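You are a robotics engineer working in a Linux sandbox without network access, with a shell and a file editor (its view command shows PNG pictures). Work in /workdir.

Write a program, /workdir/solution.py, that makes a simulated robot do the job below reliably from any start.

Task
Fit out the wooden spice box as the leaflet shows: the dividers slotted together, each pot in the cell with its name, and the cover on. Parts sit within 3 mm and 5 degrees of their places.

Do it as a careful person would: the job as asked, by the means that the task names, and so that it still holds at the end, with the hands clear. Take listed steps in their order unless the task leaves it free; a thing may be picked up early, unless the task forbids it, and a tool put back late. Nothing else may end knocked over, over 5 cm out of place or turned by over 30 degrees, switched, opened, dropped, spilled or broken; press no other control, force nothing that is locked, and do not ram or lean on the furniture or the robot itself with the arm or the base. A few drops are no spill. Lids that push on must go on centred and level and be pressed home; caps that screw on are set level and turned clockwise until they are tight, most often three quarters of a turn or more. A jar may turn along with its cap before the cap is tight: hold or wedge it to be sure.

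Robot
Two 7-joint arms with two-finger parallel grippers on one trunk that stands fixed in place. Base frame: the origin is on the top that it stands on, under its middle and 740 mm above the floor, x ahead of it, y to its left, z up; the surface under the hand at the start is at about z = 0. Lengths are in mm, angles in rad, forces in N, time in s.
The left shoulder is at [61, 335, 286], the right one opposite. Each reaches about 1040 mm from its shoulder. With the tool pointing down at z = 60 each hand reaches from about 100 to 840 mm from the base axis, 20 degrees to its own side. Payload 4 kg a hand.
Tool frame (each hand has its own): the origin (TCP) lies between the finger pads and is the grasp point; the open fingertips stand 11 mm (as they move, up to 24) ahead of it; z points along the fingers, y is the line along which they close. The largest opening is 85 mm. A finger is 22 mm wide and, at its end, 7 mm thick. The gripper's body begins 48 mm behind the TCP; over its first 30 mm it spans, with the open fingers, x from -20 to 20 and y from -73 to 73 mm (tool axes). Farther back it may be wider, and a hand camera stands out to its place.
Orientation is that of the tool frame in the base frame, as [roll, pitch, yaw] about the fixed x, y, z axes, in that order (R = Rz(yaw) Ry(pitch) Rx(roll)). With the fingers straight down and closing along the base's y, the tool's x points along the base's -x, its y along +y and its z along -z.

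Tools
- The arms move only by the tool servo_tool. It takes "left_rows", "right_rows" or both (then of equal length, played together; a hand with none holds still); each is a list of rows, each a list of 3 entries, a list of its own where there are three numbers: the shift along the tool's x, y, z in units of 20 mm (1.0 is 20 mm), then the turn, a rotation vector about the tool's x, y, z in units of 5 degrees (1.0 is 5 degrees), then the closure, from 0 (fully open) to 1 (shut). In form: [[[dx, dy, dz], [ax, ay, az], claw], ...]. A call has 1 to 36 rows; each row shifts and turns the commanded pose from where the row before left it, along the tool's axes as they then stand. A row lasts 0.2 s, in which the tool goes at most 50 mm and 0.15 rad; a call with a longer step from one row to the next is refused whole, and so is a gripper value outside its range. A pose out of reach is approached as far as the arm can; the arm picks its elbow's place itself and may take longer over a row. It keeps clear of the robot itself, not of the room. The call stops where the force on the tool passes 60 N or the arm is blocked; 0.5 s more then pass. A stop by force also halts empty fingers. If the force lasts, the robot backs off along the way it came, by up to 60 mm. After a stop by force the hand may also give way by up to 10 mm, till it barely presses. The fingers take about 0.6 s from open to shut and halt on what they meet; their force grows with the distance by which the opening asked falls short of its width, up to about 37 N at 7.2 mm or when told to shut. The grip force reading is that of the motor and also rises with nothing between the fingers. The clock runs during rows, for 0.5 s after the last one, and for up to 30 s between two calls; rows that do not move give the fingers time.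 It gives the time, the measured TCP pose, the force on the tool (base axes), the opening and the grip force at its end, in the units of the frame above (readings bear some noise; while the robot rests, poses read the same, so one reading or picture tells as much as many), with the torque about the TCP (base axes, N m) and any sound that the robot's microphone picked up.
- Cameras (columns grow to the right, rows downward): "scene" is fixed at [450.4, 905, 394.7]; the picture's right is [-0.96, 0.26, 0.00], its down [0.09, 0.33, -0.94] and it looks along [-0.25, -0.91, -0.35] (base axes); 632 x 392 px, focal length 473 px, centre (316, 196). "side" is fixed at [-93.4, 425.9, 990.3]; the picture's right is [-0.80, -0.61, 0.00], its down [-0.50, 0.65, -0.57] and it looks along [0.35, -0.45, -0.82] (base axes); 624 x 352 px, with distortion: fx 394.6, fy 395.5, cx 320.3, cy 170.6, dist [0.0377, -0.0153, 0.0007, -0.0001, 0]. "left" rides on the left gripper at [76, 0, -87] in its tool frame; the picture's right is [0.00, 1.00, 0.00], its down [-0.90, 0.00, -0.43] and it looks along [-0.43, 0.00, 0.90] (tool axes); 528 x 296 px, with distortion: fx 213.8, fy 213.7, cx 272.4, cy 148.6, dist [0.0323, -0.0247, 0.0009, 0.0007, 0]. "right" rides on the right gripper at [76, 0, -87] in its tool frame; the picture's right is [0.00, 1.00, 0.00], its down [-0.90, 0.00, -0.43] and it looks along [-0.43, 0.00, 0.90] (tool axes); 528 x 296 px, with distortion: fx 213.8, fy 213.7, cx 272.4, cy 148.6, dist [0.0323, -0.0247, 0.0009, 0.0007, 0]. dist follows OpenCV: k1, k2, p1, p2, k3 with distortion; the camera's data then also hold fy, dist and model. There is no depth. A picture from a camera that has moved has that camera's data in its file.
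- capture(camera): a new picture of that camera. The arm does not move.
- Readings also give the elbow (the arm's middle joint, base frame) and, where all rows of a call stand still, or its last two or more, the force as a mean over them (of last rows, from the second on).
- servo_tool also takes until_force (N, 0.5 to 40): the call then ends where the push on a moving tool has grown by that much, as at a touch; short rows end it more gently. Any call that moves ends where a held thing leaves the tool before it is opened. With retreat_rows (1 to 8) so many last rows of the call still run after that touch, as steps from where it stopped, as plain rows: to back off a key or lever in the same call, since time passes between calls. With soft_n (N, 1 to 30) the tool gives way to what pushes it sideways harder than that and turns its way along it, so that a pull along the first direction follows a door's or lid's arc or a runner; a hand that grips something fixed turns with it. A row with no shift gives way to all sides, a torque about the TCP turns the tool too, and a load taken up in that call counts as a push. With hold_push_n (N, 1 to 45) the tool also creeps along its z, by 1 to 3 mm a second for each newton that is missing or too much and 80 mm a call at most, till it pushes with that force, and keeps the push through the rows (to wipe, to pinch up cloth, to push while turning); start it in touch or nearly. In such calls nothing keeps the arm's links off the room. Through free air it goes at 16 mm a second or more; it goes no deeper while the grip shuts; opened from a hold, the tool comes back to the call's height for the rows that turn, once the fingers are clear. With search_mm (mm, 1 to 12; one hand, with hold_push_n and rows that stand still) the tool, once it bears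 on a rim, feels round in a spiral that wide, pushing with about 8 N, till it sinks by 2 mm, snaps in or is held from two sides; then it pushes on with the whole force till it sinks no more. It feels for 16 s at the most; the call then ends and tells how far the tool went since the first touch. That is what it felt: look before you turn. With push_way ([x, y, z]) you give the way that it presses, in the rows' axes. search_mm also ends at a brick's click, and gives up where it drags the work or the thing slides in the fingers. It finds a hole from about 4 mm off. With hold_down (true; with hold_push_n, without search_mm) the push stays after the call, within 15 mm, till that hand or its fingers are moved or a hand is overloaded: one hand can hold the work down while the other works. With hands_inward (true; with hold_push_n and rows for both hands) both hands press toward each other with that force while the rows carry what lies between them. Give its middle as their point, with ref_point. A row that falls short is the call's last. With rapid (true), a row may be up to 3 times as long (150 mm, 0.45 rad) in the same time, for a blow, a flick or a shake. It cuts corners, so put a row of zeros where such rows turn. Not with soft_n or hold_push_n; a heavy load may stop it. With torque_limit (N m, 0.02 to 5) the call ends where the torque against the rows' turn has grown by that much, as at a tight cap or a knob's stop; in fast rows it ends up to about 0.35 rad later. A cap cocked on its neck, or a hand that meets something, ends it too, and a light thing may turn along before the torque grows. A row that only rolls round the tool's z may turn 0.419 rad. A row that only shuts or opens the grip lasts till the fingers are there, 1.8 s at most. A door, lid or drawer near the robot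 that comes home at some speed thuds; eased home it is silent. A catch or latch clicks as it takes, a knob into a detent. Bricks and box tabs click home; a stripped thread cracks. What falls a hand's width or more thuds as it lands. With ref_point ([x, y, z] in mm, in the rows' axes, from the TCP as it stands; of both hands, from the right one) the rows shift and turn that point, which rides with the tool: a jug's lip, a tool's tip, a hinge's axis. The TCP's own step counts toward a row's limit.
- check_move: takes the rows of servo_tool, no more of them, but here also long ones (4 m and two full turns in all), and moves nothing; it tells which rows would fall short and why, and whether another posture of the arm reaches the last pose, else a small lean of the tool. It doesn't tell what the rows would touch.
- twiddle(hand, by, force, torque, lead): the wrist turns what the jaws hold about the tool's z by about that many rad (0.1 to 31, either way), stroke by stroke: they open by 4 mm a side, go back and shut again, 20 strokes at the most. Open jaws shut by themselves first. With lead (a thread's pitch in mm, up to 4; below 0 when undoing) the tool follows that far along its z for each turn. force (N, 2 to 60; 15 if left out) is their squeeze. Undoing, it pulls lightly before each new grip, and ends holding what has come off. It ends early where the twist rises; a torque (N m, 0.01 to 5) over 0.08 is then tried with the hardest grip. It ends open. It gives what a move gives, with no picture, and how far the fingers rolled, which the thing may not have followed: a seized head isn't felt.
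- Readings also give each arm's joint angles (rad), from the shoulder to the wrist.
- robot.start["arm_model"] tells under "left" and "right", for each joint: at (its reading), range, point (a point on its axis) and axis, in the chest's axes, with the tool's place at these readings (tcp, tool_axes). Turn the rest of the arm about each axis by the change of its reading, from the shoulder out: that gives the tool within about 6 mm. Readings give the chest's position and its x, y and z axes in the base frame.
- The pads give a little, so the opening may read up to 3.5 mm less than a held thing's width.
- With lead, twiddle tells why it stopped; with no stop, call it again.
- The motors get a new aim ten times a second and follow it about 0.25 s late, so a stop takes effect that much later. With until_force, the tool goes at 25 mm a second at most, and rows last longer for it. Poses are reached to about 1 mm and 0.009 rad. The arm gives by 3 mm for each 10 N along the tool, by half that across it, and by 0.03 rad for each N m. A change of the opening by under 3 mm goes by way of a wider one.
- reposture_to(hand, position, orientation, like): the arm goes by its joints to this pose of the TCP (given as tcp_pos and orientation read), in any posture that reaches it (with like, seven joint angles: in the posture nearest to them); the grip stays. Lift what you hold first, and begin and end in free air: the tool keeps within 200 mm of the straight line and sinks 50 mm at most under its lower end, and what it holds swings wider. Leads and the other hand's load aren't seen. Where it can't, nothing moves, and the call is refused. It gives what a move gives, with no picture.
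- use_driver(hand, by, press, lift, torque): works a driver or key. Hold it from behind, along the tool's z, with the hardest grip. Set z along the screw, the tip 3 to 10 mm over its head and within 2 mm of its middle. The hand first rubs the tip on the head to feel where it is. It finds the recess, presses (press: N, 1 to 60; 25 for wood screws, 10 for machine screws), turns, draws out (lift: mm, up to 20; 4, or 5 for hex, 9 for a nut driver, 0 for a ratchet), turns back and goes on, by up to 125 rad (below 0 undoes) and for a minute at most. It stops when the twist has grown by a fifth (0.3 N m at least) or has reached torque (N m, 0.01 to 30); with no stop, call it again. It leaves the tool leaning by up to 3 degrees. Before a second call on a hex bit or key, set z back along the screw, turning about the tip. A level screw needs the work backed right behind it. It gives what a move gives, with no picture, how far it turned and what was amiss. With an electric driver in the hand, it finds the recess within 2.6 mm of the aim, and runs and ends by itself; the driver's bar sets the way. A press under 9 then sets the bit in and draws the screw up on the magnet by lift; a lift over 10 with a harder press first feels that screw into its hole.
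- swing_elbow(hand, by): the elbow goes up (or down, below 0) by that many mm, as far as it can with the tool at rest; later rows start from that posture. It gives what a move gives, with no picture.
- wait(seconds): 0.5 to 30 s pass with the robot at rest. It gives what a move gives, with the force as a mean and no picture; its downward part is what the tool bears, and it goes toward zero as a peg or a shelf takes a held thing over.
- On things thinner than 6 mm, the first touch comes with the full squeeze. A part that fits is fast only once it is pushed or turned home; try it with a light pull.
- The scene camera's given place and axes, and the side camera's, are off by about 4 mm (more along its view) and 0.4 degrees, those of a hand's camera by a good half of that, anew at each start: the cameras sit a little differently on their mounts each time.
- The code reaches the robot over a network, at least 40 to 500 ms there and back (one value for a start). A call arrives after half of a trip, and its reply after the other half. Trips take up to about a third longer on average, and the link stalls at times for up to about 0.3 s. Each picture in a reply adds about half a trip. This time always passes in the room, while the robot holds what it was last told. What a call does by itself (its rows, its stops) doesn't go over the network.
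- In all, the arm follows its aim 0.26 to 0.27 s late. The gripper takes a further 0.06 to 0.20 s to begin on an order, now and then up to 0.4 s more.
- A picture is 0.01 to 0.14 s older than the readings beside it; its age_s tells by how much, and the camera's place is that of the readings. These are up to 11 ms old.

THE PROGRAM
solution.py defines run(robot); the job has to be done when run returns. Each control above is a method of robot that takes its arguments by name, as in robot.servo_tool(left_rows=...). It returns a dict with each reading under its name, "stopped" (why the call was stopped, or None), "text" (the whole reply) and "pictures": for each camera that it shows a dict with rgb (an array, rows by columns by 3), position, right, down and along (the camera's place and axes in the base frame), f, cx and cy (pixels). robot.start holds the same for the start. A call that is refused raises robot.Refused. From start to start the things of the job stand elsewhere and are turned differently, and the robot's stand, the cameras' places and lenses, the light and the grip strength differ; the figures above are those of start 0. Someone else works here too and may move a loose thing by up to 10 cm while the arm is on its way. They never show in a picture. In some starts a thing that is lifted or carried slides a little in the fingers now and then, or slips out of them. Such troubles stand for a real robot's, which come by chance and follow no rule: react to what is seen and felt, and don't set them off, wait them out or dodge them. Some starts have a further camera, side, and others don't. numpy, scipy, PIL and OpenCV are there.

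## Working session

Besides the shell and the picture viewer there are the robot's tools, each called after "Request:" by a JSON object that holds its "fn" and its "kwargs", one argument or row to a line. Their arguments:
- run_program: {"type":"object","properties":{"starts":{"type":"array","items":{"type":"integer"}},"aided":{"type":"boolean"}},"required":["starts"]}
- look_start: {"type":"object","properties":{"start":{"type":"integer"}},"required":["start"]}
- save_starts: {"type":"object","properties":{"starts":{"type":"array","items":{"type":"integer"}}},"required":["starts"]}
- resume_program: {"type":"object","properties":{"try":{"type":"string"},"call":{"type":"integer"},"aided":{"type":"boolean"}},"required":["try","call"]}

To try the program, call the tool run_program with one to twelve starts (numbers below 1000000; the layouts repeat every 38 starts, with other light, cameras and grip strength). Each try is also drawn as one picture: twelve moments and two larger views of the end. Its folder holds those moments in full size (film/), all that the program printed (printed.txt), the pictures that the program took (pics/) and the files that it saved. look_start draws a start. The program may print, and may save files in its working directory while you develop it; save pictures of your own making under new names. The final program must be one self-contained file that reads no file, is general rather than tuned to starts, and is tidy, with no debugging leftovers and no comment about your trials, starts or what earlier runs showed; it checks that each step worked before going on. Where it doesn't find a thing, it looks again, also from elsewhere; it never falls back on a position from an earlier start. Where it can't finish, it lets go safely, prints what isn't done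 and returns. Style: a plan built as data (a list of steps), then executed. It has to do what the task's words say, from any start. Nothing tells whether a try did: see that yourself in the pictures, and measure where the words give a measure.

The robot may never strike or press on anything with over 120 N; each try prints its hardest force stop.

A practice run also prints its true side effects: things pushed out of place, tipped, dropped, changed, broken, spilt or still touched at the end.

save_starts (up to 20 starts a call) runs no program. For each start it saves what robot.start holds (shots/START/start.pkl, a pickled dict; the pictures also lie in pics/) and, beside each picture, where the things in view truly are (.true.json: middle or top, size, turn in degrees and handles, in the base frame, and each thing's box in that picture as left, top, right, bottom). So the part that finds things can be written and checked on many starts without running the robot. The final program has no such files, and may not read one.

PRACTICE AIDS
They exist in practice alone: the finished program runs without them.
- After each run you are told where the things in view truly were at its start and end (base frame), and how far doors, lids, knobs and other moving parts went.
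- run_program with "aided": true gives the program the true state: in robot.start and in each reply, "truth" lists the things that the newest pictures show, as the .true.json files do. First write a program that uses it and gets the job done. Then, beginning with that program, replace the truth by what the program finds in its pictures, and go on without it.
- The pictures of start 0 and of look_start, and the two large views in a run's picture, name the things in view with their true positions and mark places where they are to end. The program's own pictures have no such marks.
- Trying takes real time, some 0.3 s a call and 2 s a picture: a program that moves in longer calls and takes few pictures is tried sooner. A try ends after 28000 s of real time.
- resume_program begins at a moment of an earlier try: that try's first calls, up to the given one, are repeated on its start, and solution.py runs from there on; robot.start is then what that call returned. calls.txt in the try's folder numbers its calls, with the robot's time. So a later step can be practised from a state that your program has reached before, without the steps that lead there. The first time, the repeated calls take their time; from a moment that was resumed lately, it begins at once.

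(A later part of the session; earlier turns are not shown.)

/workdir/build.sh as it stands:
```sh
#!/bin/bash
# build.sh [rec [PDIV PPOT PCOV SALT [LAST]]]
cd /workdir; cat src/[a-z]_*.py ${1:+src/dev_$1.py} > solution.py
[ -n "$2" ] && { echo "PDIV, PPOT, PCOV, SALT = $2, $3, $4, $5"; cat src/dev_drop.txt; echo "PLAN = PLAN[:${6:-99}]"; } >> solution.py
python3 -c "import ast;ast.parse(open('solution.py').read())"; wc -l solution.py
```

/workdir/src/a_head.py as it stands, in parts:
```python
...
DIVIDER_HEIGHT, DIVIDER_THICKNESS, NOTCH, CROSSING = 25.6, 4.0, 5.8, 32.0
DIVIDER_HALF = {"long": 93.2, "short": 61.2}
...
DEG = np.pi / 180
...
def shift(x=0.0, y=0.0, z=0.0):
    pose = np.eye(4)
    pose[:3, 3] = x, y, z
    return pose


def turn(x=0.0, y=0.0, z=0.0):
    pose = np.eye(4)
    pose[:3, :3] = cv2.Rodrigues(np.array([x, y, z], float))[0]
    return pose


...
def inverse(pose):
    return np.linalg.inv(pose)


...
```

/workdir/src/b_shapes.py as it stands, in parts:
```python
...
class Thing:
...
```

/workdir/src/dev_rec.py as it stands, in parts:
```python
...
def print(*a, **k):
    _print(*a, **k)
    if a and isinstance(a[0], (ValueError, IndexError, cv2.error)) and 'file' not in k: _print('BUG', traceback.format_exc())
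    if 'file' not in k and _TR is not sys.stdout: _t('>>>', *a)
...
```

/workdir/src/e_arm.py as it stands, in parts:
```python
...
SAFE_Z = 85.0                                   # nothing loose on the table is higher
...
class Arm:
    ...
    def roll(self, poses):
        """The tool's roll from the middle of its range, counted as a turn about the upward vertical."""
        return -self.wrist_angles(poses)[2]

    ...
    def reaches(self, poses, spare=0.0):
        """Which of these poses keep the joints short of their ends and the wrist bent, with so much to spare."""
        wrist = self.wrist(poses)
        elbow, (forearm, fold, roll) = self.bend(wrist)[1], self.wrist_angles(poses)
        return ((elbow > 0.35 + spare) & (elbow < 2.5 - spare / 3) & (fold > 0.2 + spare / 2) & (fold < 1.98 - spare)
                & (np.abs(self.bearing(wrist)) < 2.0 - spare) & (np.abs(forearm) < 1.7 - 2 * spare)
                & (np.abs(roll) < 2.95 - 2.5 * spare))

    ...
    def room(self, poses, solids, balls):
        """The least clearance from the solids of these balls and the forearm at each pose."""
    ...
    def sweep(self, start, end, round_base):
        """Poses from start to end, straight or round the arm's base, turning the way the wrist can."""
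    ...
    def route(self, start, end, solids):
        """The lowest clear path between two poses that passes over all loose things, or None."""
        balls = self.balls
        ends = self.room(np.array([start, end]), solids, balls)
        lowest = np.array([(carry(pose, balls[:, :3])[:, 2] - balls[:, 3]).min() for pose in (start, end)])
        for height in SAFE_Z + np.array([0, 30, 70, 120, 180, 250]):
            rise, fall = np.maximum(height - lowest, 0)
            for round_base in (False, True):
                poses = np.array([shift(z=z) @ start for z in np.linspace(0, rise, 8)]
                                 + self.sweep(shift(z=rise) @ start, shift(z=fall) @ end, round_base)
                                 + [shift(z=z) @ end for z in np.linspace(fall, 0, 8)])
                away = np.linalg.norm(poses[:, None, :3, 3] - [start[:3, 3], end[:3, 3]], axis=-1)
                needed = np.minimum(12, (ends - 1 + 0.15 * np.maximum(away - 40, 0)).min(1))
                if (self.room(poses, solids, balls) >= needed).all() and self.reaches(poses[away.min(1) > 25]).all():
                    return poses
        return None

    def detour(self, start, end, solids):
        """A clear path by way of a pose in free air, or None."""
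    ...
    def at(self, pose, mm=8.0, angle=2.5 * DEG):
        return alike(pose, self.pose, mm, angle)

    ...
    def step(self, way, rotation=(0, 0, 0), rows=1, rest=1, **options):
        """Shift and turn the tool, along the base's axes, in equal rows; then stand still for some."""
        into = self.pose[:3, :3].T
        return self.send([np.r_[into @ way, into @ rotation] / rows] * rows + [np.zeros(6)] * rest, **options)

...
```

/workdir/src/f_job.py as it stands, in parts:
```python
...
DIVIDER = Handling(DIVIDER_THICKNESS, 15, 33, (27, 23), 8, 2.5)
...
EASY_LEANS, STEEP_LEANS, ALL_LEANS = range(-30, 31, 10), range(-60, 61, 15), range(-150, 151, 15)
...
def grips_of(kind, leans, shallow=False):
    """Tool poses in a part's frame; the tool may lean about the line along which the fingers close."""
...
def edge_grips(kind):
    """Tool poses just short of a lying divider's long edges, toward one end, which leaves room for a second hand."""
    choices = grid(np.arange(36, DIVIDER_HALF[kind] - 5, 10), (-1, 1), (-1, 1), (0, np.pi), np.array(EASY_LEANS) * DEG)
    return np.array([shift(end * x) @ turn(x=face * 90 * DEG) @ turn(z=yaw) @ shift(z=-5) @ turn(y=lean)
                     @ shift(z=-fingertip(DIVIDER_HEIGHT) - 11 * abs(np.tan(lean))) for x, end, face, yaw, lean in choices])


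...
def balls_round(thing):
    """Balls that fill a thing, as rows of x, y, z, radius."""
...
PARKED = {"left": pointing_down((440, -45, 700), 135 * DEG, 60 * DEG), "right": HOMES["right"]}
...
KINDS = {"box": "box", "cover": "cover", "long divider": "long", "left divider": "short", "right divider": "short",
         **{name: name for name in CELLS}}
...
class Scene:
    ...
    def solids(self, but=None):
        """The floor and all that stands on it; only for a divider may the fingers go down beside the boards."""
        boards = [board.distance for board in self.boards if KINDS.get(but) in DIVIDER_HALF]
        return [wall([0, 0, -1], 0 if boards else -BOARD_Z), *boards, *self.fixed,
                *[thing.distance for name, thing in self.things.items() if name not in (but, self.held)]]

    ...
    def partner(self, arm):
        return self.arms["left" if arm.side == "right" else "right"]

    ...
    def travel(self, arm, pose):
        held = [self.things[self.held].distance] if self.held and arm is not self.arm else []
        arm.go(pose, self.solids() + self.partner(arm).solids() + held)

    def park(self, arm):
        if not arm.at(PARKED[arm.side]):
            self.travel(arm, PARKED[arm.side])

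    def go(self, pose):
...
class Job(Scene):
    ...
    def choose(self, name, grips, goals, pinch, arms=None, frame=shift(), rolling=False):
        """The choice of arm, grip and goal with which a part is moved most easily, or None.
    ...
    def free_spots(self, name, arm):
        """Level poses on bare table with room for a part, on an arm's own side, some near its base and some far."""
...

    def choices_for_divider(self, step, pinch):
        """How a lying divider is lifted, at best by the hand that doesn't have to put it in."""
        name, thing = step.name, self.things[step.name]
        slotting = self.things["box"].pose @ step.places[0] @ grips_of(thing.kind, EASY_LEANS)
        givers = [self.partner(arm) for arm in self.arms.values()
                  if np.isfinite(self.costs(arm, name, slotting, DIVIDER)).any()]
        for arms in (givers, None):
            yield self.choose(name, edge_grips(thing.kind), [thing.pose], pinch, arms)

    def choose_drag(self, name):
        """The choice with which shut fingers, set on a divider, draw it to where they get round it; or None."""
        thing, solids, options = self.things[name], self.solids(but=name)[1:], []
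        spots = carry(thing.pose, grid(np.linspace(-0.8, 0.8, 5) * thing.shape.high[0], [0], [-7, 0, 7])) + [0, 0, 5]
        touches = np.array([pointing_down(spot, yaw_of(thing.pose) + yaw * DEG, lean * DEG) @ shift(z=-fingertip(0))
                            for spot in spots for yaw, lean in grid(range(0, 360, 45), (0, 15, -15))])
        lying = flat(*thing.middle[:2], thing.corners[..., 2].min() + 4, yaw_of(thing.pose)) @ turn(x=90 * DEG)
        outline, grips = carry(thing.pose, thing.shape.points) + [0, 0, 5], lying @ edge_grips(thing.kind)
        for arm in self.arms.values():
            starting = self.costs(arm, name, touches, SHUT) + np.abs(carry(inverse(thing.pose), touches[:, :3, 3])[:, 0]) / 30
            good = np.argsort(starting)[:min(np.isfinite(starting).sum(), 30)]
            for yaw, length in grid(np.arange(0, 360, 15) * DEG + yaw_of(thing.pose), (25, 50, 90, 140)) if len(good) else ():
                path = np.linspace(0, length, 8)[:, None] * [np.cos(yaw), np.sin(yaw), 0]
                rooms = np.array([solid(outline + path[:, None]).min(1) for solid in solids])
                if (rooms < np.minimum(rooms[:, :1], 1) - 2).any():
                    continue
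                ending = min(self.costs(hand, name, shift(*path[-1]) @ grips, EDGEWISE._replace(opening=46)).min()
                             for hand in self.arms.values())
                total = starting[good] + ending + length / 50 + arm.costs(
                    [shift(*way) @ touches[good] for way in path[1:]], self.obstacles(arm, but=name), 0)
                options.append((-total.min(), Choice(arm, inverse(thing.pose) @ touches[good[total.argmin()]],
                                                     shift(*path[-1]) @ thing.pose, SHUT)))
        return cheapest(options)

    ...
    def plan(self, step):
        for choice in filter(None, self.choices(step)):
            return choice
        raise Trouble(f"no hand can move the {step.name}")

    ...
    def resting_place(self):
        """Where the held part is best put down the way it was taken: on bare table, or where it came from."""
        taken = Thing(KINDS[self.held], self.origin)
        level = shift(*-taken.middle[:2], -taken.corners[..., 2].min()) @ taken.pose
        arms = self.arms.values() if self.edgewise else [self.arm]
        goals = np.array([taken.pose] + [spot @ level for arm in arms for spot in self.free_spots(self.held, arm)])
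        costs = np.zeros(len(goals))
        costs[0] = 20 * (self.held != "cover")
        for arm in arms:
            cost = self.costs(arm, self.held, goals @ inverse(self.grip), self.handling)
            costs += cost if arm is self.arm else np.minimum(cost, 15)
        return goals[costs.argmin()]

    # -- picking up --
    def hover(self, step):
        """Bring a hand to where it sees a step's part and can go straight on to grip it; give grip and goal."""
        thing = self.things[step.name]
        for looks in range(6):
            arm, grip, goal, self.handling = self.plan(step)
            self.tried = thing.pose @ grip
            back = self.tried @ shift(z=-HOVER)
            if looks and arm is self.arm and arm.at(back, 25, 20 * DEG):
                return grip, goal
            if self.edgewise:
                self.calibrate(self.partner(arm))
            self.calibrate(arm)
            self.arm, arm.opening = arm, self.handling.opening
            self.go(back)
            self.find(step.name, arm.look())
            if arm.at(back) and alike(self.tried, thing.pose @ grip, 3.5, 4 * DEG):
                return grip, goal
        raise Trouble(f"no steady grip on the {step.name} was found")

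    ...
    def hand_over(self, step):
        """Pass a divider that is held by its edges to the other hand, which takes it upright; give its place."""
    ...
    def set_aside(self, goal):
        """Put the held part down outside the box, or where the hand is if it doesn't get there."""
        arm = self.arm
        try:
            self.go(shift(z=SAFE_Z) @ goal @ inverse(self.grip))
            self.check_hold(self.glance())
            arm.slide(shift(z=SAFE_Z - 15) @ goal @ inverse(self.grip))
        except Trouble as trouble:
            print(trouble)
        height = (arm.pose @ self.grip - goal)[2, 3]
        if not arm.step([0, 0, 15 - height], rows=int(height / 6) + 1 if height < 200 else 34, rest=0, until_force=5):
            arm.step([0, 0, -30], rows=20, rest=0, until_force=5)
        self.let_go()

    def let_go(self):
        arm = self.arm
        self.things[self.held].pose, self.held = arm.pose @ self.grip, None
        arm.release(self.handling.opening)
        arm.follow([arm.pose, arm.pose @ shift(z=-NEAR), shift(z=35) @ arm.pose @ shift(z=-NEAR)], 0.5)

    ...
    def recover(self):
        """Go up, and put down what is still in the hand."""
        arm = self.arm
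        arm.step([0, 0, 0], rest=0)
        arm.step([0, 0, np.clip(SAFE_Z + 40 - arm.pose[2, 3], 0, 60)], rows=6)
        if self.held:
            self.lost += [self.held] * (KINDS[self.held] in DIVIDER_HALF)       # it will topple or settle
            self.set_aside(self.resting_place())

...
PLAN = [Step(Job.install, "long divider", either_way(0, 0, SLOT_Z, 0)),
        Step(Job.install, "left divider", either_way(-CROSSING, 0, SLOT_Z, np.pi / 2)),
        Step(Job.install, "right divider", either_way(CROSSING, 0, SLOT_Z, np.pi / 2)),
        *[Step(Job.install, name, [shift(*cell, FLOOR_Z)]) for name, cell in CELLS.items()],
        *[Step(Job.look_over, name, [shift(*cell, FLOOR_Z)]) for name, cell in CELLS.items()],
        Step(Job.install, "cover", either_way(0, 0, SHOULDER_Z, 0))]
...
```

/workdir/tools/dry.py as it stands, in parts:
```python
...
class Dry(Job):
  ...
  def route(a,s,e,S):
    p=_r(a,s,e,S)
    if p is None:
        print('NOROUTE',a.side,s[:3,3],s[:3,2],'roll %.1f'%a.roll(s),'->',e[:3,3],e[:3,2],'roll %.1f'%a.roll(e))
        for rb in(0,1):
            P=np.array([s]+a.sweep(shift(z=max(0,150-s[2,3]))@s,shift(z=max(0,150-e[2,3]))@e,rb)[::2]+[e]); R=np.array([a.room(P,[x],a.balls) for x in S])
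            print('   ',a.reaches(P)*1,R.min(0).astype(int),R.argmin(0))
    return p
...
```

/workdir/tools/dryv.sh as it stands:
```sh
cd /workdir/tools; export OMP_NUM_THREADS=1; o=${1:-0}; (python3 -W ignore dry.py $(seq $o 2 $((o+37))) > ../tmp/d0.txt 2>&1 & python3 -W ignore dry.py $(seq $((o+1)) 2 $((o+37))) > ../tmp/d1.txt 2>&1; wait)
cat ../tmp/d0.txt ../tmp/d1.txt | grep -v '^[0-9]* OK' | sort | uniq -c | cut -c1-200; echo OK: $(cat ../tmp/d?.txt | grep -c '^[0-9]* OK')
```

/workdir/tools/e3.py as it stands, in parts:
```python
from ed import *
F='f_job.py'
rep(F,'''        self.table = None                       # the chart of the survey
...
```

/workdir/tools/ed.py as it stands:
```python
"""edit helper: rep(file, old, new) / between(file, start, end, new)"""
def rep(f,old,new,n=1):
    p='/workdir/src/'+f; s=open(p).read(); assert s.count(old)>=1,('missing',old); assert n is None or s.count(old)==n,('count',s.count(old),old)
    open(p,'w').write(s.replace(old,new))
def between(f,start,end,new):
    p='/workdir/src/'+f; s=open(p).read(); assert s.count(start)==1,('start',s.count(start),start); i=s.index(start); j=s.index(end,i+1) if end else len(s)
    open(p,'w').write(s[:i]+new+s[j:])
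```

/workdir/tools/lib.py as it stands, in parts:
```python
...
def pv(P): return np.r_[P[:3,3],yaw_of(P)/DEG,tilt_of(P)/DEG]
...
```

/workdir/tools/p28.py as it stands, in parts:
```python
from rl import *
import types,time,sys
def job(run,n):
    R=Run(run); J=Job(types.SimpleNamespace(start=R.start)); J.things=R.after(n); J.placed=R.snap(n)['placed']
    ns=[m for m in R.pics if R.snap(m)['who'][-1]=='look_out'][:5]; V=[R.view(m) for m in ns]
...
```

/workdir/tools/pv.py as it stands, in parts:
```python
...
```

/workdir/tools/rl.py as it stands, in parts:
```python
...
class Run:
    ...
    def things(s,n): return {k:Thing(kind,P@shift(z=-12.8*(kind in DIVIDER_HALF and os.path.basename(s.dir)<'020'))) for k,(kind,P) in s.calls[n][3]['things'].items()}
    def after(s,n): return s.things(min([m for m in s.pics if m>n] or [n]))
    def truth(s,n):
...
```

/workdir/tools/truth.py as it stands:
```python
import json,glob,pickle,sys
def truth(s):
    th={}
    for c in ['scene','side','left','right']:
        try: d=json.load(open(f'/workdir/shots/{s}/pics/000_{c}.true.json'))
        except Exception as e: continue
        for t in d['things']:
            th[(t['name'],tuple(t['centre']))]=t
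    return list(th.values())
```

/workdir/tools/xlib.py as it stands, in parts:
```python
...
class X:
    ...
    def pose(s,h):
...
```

View /workdir/tmp/o.png

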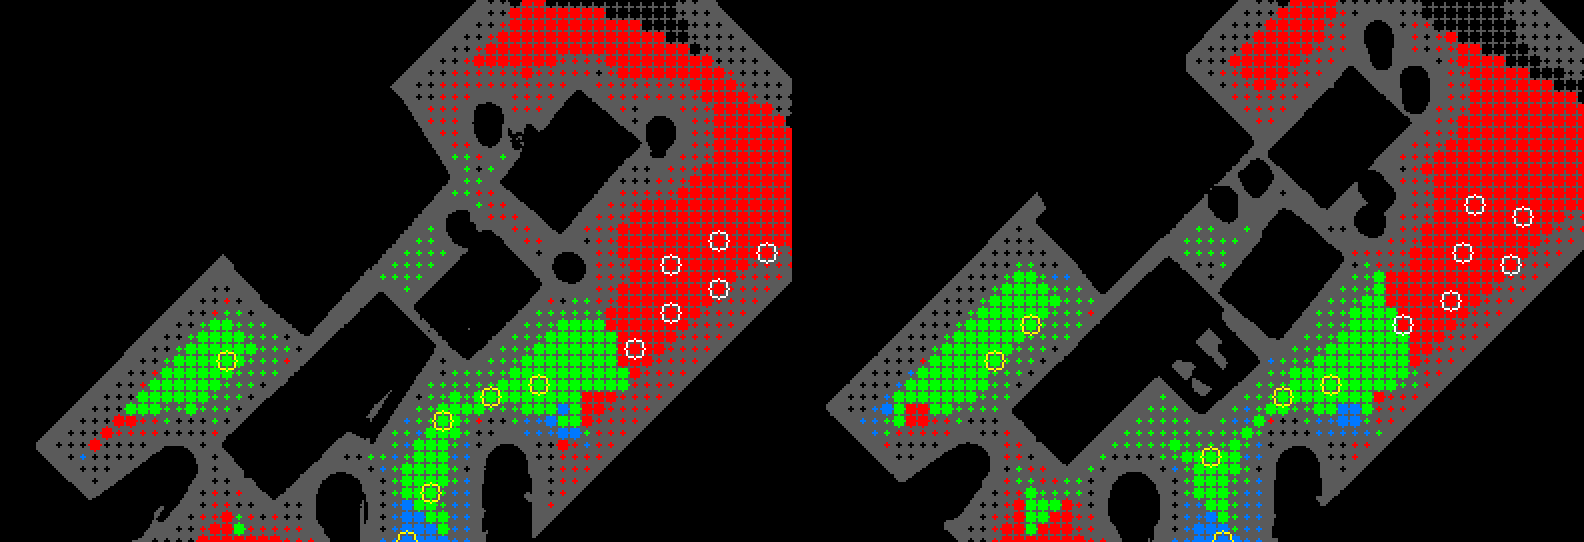

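```bash
cd /workdir/tools && cat > e_tmp.py <<'EOF'
from ed import *
between('f_job.py','    def choices_for_divider(','    def choose_drag(','''    def givers(self, step):
        """The arms whose partners can put a step's divider in."""
        slotting = self.things["box"].pose @ step.places[0] @ grips_of(KINDS[step.name], EASY_LEANS)
        return [self.partner(arm) for arm in self.arms.values()
                if np.isfinite(self.costs(arm, step.name, slotting, DIVIDER)).any()]

    def choices_for_divider(self, step, pinch):
        """How a lying divider is lifted: to be handed over, or else to be laid where it can be."""
        name, thing, givers = step.name, self.things[step.name], self.givers(step)
        yield self.choose(name, edge_grips(thing.kind), [thing.pose], pinch, givers)
        lying = shift(z=DIVIDER_THICKNESS / 2) @ turn(x=np.copysign(90 * DEG, thing.pose[2, 1]))
        spots = [spot @ lying for arm in givers for spot in self.free_spots(name, arm)]
        yield self.choose(name, edge_grips(thing.kind), spots, pinch)

''')
between('f_job.py','        arms = self.arms.values() if self.edgewise else [self.arm]','    # -- picking up --','''        goals = np.array([taken.pose] + [spot @ level for spot in self.free_spots(self.held, self.arm)])
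        costs = self.costs(self.arm, self.held, goals @ inverse(self.grip), self.handling)
        costs[0] += 20 * (self.held != "cover")
        return goals[costs.argmin()]

''')
rep('f_job.py','''        if self.edgewise:
            goal = self.hand_over(step)
''','''        if self.edgewise and self.arm in self.givers(step):
            goal = self.hand_over(step)
''')
rep('f_job.py','''            self.lost += [self.held] * (KINDS[self.held] in DIVIDER_HALF)       # it will topple or settle
''','')
rep('f_job.py','''            arm.step([0, 0, -30], rows=20, rest=0, until_force=5)
        self.let_go()
''','''            arm.step([0, 0, -30], rows=20, rest=0, until_force=5)
        if KINDS[self.held] in DIVIDER_HALF:    # it may topple or settle
            self.lost.append(self.held)
        self.let_go()
''')
EOF
python3 e_tmp.py; LIE=1 SIG=110 python3 -W ignore dry.py 4 42 80 8 46 84 | cut -c1-300;  cd ..; time LIE=1 SIG=110 bash tools/dryv.sh 38; grep -h "\*" tmp/d?.txt | cut -c1-250
```

```text
the right arm has no clear way
the right arm has no clear way
the right arm has no clear way
the right arm has no clear way
the right arm has no clear way
the right arm has no clear way
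4 OK long:l>r@[420, -130, 180](279,0.70,0.70) left:r*(279,0.70,0.70) seek[370, 200] seek[370, 200] seek[370, 200] DRAG50 left:l>r@[420, -10, 180](279,0.68,0.70) righ:r>l@[420, -100, 190](279,0.65,0.70) | 376s 146 calls 45 pics cpu 27
42 OK long:r>l@[420, -100, 190](279,0.63,0.70) left:l>r@[420, -10, 180](279,0.68,0.70) DRAG24 righ:l>r@[380, -130, 180](279,0.68,0.70) | 313s 118 calls 41 pics cpu 8
80 OK long:l>r@[240, -140, 260](279,0.70,0.70) left:l>r@[380, -130, 180](279,0.68,0.70) righ:r>l@[390, -100, 190](279,0.65,0.70) | 307s 112 calls 40 pics cpu 2
8 OK long:r/30>l@[340, -110, 190](279,0.68,0.70) left:r>l@[420, -110, 180](279,0.70,0.70) righ:l>r@[240, -140, 260](279,0.70,0.70) | 280s 110 calls 40 pics cpu 3
no hand can move the long divider
no hand can move the long divider
no hand can move the long divider
no hand can move the long divider
no hand can move the long divider
no hand can move the long divider
no hand can move the long divider
no hand can move the long divider
no hand can move the long divider
no hand can move the long divider
no hand can move the long divider
no hand can move the long divider
no hand can move the long divider
no hand can move the long divider
no hand can move the long divider
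46 FAIL seek[-70, 40] seek[-70, 40] seek[-70, 40] seek[-70, 40] | 97s 49 calls 15 pics cpu 8
84 OK DRAG50 long:l/10>r@[340, -130, 260](279,0.68,0.70) left:l>r@[240, -140, 260](279,0.70,0.70) righ:r/10>l@[290, -120, 270](219,0.68,0.70) | 308s 116 calls 41 pics cpu 5
      1 46 FAIL seek[-70, 40] seek[-70, 40] seek[-70, 40] seek[-70, 40] | 97s 49 calls 15 pics cpu 7
      1 75 FAIL long:r>l@[420, -110, 190](279,0.69,0.70) left:r/10*(279,0.62,0.62) seek[100, -130] seek[100, -130] seek[100, -130] seek[100, -130] seek[100, -130] | 222s 97 calls 30 pics cpu 60
     15 no hand can move the long divider
     15 the right arm has no clear way
OK: 36
58 OK DRAG49 long:l>r@[260, -120, 260](359,0.64,0.70) DRAG25 left:r/10>l@[220, -120, 260](279,0.63,0.70) righ:r/29*(279,0.70,0.70) seek[170, -200] righ:l>r@[240, -140, 260](279,0.63,0.70) | 358s 138 calls 46 pics cpu 10
75 FAIL long:r>l@[420, -110, 190](279,0.69,0.70) left:r/10*(279,0.62,0.62) seek[100, -130] seek[100, -130] seek[100, -130] seek[100, -130] seek[100, -130] | 222s 97 calls 30 pics cpu 60
real	2m3.430s
user	3m41.516s
sys	0m0.220s
```

```bash
cd /workdir/tools && for n in 4 75; do WHY=1 LIE=1 SIG=110 python3 -W ignore dry.py $n > ../tmp/w$n.txt; grep -n -m1 -B0 "no clear way" ../tmp/w$n.txt; head -9 ../tmp/w$n.txt | cut -c1-250; done; cd ..; for r in 025_start24 025_start9; do sed -E 's/  +/ /g' runs/$r/trace.txt | grep -B6 -A3 "no clear way" | cut -c1-200; done
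```

```text
100:the right arm has no clear way
NOROUTE right [366. 260. 125.] [ 0. -0. -1.] roll 0.5 -> [ 350. -524.  430.] [ 0.  0. -1.] roll -1.0
    [1 1 1 1 1 1 1 1 1 1 1 1 1 1 1] [  1 -15 -43 -72 -60 -78   0  75 150 214 222 234 258 294 294] [21 21 21 21 22 22 22 22 22 22  4  4  4  4  4]
    [1 1 1 1 1 1 1 1 1 1 1 1 1 1 1] [   1  -15  -71 -102  -94  -12   66  113  175  242  296  298  298  294  294] [21 21 21 22 22 22  7  7  7  7 17  4  4  4  4]
NOROUTE right [366. 260. 125.] [ 0. -0. -1.] roll 0.5 -> [ 553.13 -215.63  350.52] [ 0.  0. -1.] roll -0.2
    [1 1 1 1 1 1 1 1 1 1 1 1 1 1 1] [   1  -15  -46  -60  -89 -121 -115 -102  -76  -30   17   66  109  150  150] [21 21 21 21 21 21 22 22 22 22 22 22 22 22 22]
    [1 1 1 1 1 1 1 1 1 1 1 1 1 1 1] [   1  -15  -50  -77  -83 -106 -126  -87  -44   -4   36   76  113  150  150] [21 21 21 21 21 22 22 22 22 22 22 22 22 22 22]
NOROUTE right [366. 260. 125.] [ 0. -0. -1.] roll 0.5 -> [ 380.82 -501.61  473.49] [ 0.  0. -1.] roll -1.1
    [1 1 1 1 1 1 1 1 1 1 1 1 1 1 1] [  1 -15 -46 -81 -64 -88  -9  61 134 196 254 266 290 298 298] [21 21 21 21 21 22 22 22 22 22  4  4  4  4  4]
    [1 1 1 1 1 1 1 1 1 1 1 1 1 1 1] [   1  -15  -71  -95 -110  -29   43  115  172  234  298  298  298  298  298] [21 21 21 22 22 22 22 22  7  7 22  4  4  4  4]
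124:the right arm has no clear way
NOROUTE left [440. -45. 700.] [ 0.61 -0.61 -0.5 ] roll -0.0 -> [  18.47 -201.67  149.52] [ 0.2  -0.17 -0.97] roll -1.9
    [1 1 1 1 1 1 1 1 1 1 1 1 1 1 1] [ 173  173  147  132  104   70   29  -14  -47  -81  -99 -123  -59    0    0] [ 5  5  5  5 24 24 24 20 23 20 20 23 23 23 23]
    [1 1 1 1 1 1 1 1 1 1 1 1 1 1 1] [ 173  173  115   55   -5  -57 -100 -124 -125 -117 -110  -77  -37    0    0] [ 5  5 23 23 24 24 20 24 24 24 24 20 23 23 23]
NOROUTE left [440. -45. 700.] [ 0.61 -0.61 -0.5 ] roll -0.0 -> [ 245.31 -156.31  191.49] [-0.13 -0.22 -0.97] roll 2.0
    [1 1 1 1 1 1 1 1 1 1 1 1 1 1 1] [173 173 136  95  59  29  10  -1 -10  -8   0   6  10   3   3] [ 5  5 23 23 23 23 23 23 23 24 24 24 24 21 21]
    [1 1 1 1 1 1 1 1 1 1 1 1 1 1 1] [173 173 166 154 140 130 122 102  79  42  12   2  -1   3   3] [ 5  5  5  5  5  5 23 24 21 21 21 21 21 21 21]
NOROUTE right [113.15 -90.41 125.  ] [-0.04 -0.17 -0.98] roll -0.0 -> [ 350. -524.  430.] [ 0.  0. -1.] roll -1.0
    [1 1 1 1 1 1 1 1 1 1 1 1 1 1 1] [  19   12  -29  -55  -67 -108  -59  -31   12   40   71   95  125  161  161] [22 21 22 22 22 22 22 22 22 22 22 22 22 22 22]
    [1 1 1 1 1 1 1 1 1 1 1 1 1 1 1] [  19   12  -36  -81 -104 -115 -104 -124 -100  -54   -4   49  105  161  161] [22 21 21 21 21 21 21 22 22 22 22 22 22 22 22]
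 refine mustard 0.91 [ 632.1 -658.8 0.7 -30.5 0.7] (0.4s)
#452 857s install>pick_up>feel r[2] [ 633.4 -657.5 55.7] F [0.3 0.5 0. ] gap 57.5 J [-0.7 1.1 -0.5 0.9 0.5 1.2 2.1] 
#453 857s PIC right try_step>install>pick_up
 refine mustard 0.93 [ 632. -659. 0.3 -30. 0.7] (0.4s)
#454 859s pick_up>take>set_opening r[1] [ 633.3 -657.7 55.7] F [-1. 0.5 1.8] gap 49.1 J [-0.7 1.1 -0.5 0.9 0.5 1.2 2.1] 
#455 861s install>pick_up>step r[5] [ 633.7 -657.6 85.9] F [ 0.4 0.5 -1.3] gap 49.1 J [-0.7 1.1 -0.5 0.9 0.4 1.3 2.1] 
>>> the right arm has no clear way
#456 866s carry_out>recover>step r[1] [ 633.2 -657.6 85.4] F [ 0.6 -0.7 -1.1] gap 49.1 J [-0.7 1.1 -0.5 0.9 0.4 1.3 2.1] 
#457 868s carry_out>recover>step r[7] [ 634. -657.3 125.3] F [ 0. -0.3 -1.1] gap 49.1 J [-0.7 1. -0.5 0.8 0.4 1.4 2.2] 
#458 874s go>travel>go r[22] [ 510. -444.3 141.8] F [-0.1 -1.5 -0.9] gap 49.1 J [-0.3 0.6 -0. 1.7 -0. 0.9 -0. ] 
 refine cumin 0.91 [ 533.4 -758.1 -0. 91. 0. ] (0.3s)
#359 729s install>pick_up>feel r[8] [ 534.3 -758.8 53.7] F [-0.4 0. 1.1] gap 57.9 J [-0.9 1.1 -0.3 1. 0.3 1.1 1.4] 
#360 729s PIC right try_step>install>pick_up
 refine cumin 0.87 [ 533.4 -758.2 -0. 91.5 0. ] (0.3s)
#361 732s pick_up>take>set_opening r[1] [ 534.3 -759. 53.9] F [0. 0. 0.2] gap 49.4 J [-0.9 1.1 -0.3 1. 0.3 1.1 1.4] 
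#362 734s install>pick_up>step r[5] [ 534.4 -758.2 83.4] F [ 0.3 0. -0.3] gap 49.4 J [-0.9 1. -0.3 1. 0.3 1.2 1.4] 
>>> the right arm has no clear way
#363 739s carry_out>recover>step r[1] [ 534.3 -758.2 83. ] F [ 0.8 0.1 -0.5] gap 49.4 J [-0.9 1. -0.3 1. 0.3 1.2 1.4] 
#364 741s carry_out>recover>step r[7] [ 535. -757.3 125.7] F [ 0.6 0.8 -1.4] gap 49.4 J [-0.9 1. -0.3 0.9 0.3 1.3 1.4] 
#365 745s go>travel>go r[15] [ 558. -661. 138.3] F [ 0.1 -0.5 -0.8] gap 49.4 J [-0.6 0.8 -0. 1.2 0. 1.2 0.1] 
```

```bash
cd /workdir/tools && cat > e_tmp.py <<'EOF'
from ed import *
rep('f_job.py','''        if not arm.at(PARKED[arm.side]):
            self.travel(arm, PARKED[arm.side])
''','''        """Take an arm out of the way; if it is hemmed in, the other one goes first."""
        try:
            if not arm.at(PARKED[arm.side]):
                self.travel(arm, PARKED[arm.side])
        except Trouble:
            for each in (self.partner(arm), arm):
                self.travel(each, PARKED[each.side])
''')
EOF
python3 e_tmp.py; LIE=1 SIG=110 python3 -W ignore dry.py 4 75 | cut -c1-300; cat > p34.py <<'EOF'
from p28 import *
for run,n,name,m in (('025_start24',453,'mustard',455),('025_start9',360,'cumin',362)):
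    R=Run(run); J=job(run,n); a=J.arms['right']; st=[s for s in PLAN if s.name==name][0]
    J.things=R.things(n); J.arm=a
    c=J.plan(st); print(c.arm.side,c.handling,pv(c.goal))
    J.grip=inverse(c.grip); J.handling=c.handling; a.reading=R.calls[m][2]; J.arms['left'].reading=a.reading; J.held=name; a.width=49; a.load=balls_round(Thing(name,J.grip))
    e=shift(z=SAFE_Z+15-8.5)@J.things['box'].pose@c.goal@c.grip; s=a.pose; S=J.solids()+J.arms['left'].solids()
    print(s[:3,3],s[:3,2],'roll %.1f'%a.roll(s),'->',e[:3,3],e[:3,2],'roll %.1f'%a.roll(e), a.route(s,e,S) is None, a.detour(s,e,S) is None)
    for rb in(0,1):
        P=np.array([s]+a.sweep(shift(z=max(0,150-s[2,3]))@s,shift(z=max(0,150-e[2,3]))@e,rb)[::2]+[e]); Rm=np.array([a.room(P,[x],a.balls) for x in S])
        print('   ',a.reaches(P)*1,Rm.min(0).astype(int),Rm.argmin(0))
EOF
python3 -W ignore p34.py
```

```text
4 OK long:l>r@[420, -130, 180](279,0.70,0.70) left:r*(279,0.70,0.70) seek[370, 200] left:l>r@[420, -10, 180](279,0.68,0.70) righ:r>l@[420, -100, 190](279,0.65,0.70) | 344s 128 calls 44 pics cpu 9
75 OK long:r>l@[420, -110, 190](279,0.69,0.70) left:r/10*(279,0.62,0.62) seek[100, -130] left:l>r@[420, -130, 260](279,0.70,0.70) righ:r>l@[220, -120, 260](279,0.69,0.70) | 327s 127 calls 44 pics cpu 7
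right Handling(width=49.0, opening=58.0, aim=6, gates=(), press=5, slack=7, least=0) [  0.  -32.    8.5   0.    0. ]
[ 633.7 -657.6   85.9] [-0.   -0.01 -1.  ] roll 2.3 -> [ 330.52 -119.37  154.19] [-0. -0. -1.] roll 1.7 True True
    [1 1 1 1 1 1 1 1 1 1 1 1 1 1 1] [ 0  0 25 50 76 85 85 85 72 48 53 69 61 49 49] [ 5  5  5  5  5  0  0  0  7  7  7 10 10 17 17]
    [1 1 1 1 1 1 1 1 1 1 1 1 1 1 1] [ 0  0 -4 -2  7 24 46 23  5 28 34 47 58 49 49] [ 5  5  5  5  5  5  5  8  8  8  7  7 16 17 17]
right Handling(width=49.0, opening=58.0, aim=6, gates=(), press=5, slack=7, least=0) [ 64.  -32.    8.5   0.    0. ]
[ 534.4 -758.2   83.4] [-0.    0.01 -1.  ] roll 1.5 -> [230.78 -87.28 154.15] [ 0.  0. -1.] roll 1.4 True True
    [1 1 1 1 1 1 1 1 1 1 1 1 1 1 1] [ 0  0 52 84 84 85 85 85 86 86 73 44 43 48 48] [ 6  6  6  0  0  0  0  0  0  0 15 15 16 16 16]
    [1 1 1 1 1 1 1 1 1 1 1 1 1 1 1] [ 0  0 48 35 36 46 20  1 30 42 42 43 43 48 48] [ 6  6  5  5  5  8  8  8  8  7 14 17 18 16 16]
```

```bash
cd /workdir/tools && cat > e_tmp.py <<'EOF'
from ed import *
rep('e_arm.py','''                away = np.linalg.norm(poses[:, None, :3, 3] - [start[:3, 3], end[:3, 3]], axis=-1)
                needed = np.minimum(12, (ends - 1 + 0.15 * np.maximum(away - 40, 0)).min(1))
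                if (self.room(poses, solids, balls) >= needed).all() and self.reaches(poses[away.min(1) > 25]).all():
                    return poses
''','''                offsets = poses[:, None, :3, 3] - [start[:3, 3], end[:3, 3]]
                aside, away = np.linalg.norm(offsets[..., :2], axis=-1), np.linalg.norm(offsets, axis=-1).min(1)
                needed = np.minimum(12, (ends - 1 + 0.15 * np.maximum(aside - 40, 0)).min(1))
                if (self.room(poses, solids, balls) >= needed).all() and self.reaches(poses[away > 25]).all():
                    return poses
''')
EOF
python3 e_tmp.py; python3 -W ignore p34.py | grep roll; cd ..; time bash tools/dryv.sh 0; cp -r src hist/v13
```

```text
[ 633.7 -657.6   85.9] [-0.   -0.01 -1.  ] roll 2.3 -> [ 330.52 -119.37  154.19] [-0. -0. -1.] roll 1.7 False False
[ 534.4 -758.2   83.4] [-0.    0.01 -1.  ] roll 1.5 -> [230.78 -87.28 154.15] [ 0.  0. -1.] roll 1.4 False False
OK: 38
real	1m12.055s
user	2m11.642s
sys	0m0.280s
```

```bash
cd /workdir/tools && python3 -c "
from rl import *
for run,ns in (('027_start28',(132,136,138,148,152,154,163,178,184,186,196)),('027_start4',(133,139,141,143,152,156,158,168))):
  r=Run(run)
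  for n in ns:
    m=max(k for k in r.pics if k<=n); e=r.after(m)['left divider'].pose
    T=[t for t in r.truth(n) if 'short' in t['name']]; t=min(T,key=lambda t:np.linalg.norm(np.array(t['centre'])-e[:3,3])) if T else None
    print(run,n,t and [t[k] for k in('centre','yaw','tilt')],'est',pv(e),'slope %.0f'%np.degrees(np.arcsin(e[2,0])))
"; FIT=1 PAD=30 python3 pv.py 027_start28 "left divider" 132 136 148 152 178 184
```

```text
027_start28 132 [[435.0, 296.0, 19.0], -105.0, 114] est [433.94 293.89  18.88  74.82 112.94] slope 1
027_start28 136 [[435.0, 296.0, 19.0], -105.0, 114] est [435.48 290.76  18.88  74.76 112.94] slope 1
027_start28 138 [[429.0, 294.0, 18.0], -110.0, 106] est [435.48 290.76  18.88  74.76 112.94] slope 1
027_start28 148 [[429.0, 294.0, 17.0], -107.0, 104] est [427.91 293.55  17.3   72.64  90.  ] slope 1
027_start28 152 [[429.0, 294.0, 17.0], -107.0, 104] est [428.37 294.38  17.3   72.61  90.  ] slope 1
027_start28 154 [[428.0, 295.0, 21.0], -105.0, 123] est [428.37 294.38  17.3   72.61  90.  ] slope 1
027_start28 163 [[429.0, 295.0, 25.0], -107.0, 180] est [428.25 295.17  25.12  72.85 179.88] slope 0
027_start28 178 [[421.0, 299.0, 20.0], -109.0, 119] est [420.04 298.59  19.82  70.64 115.32] slope -0
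027_start28 184 [[421.0, 299.0, 20.0], -109.0, 119] est [421.85 298.05  19.82  70.74 115.32] slope -0
027_start28 186 [[429.0, 297.0, 14.0], -107.0, 90] est [421.85 298.05  19.82  70.74 115.32] slope -0
027_start28 196 [[429.0, 297.0, 14.0], -107.0, 90] est [427.71 297.03  13.94  72.77  90.  ] slope -0
027_start4 133 [[226.0, -46.0, 33.0], -75.0, 76] est [225.23 -45.84  33.37 105.7   90.  ] slope -16
027_start4 139 [[226.0, -46.0, 33.0], -75.0, 76] est [226.63 -48.62  33.37 105.66  90.  ] slope -16
027_start4 141 [[222.0, -46.0, 33.0], -70.0, 77] est [226.63 -48.62  33.37 105.66  90.  ] slope -16
027_start4 143 [[195.0, -62.0, 9.0], -97.0, 94] est [226.63 -48.62  33.37 105.66  90.  ] slope -16
027_start4 152 [[195.0, -62.0, 9.0], -97.0, 94] est [195.33 -61.01   8.42  83.56  90.  ] slope 5
027_start4 156 [[195.0, -62.0, 9.0], -97.0, 94] est [196.77 -62.78   8.42  83.65  90.  ] slope 5
027_start4 158 [[181.0, -61.0, 8.0], -102.0, 93] est [196.77 -62.78   8.42  83.65  90.  ] slope 5
027_start4 168 [[181.0, -61.0, 8.0], -102.0, 93] est [180.01 -61.46   8.72  78.12  90.  ] slope 5
```

View /workdir/tmp/o.png

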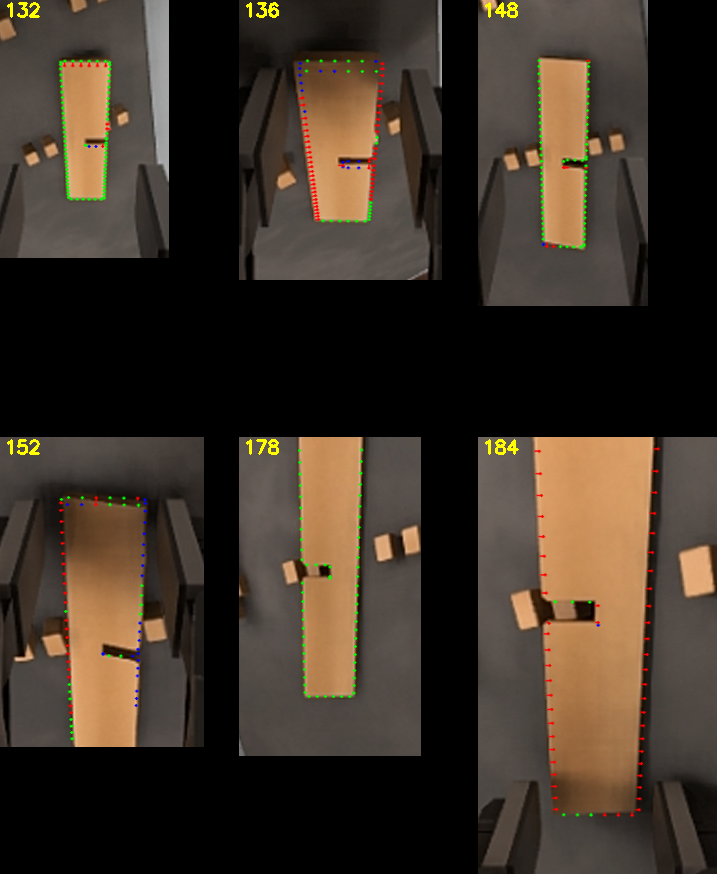

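```bash
cd /workdir && rm -f runs/023_*/rec.pkl runs/024_*/rec.pkl; df -h . | tail -1; ./build.sh rec 1.0 0 0 5 3
```

```text
/dev/vda        252G  4.7G   77G   6% /
2296 solution.py
```

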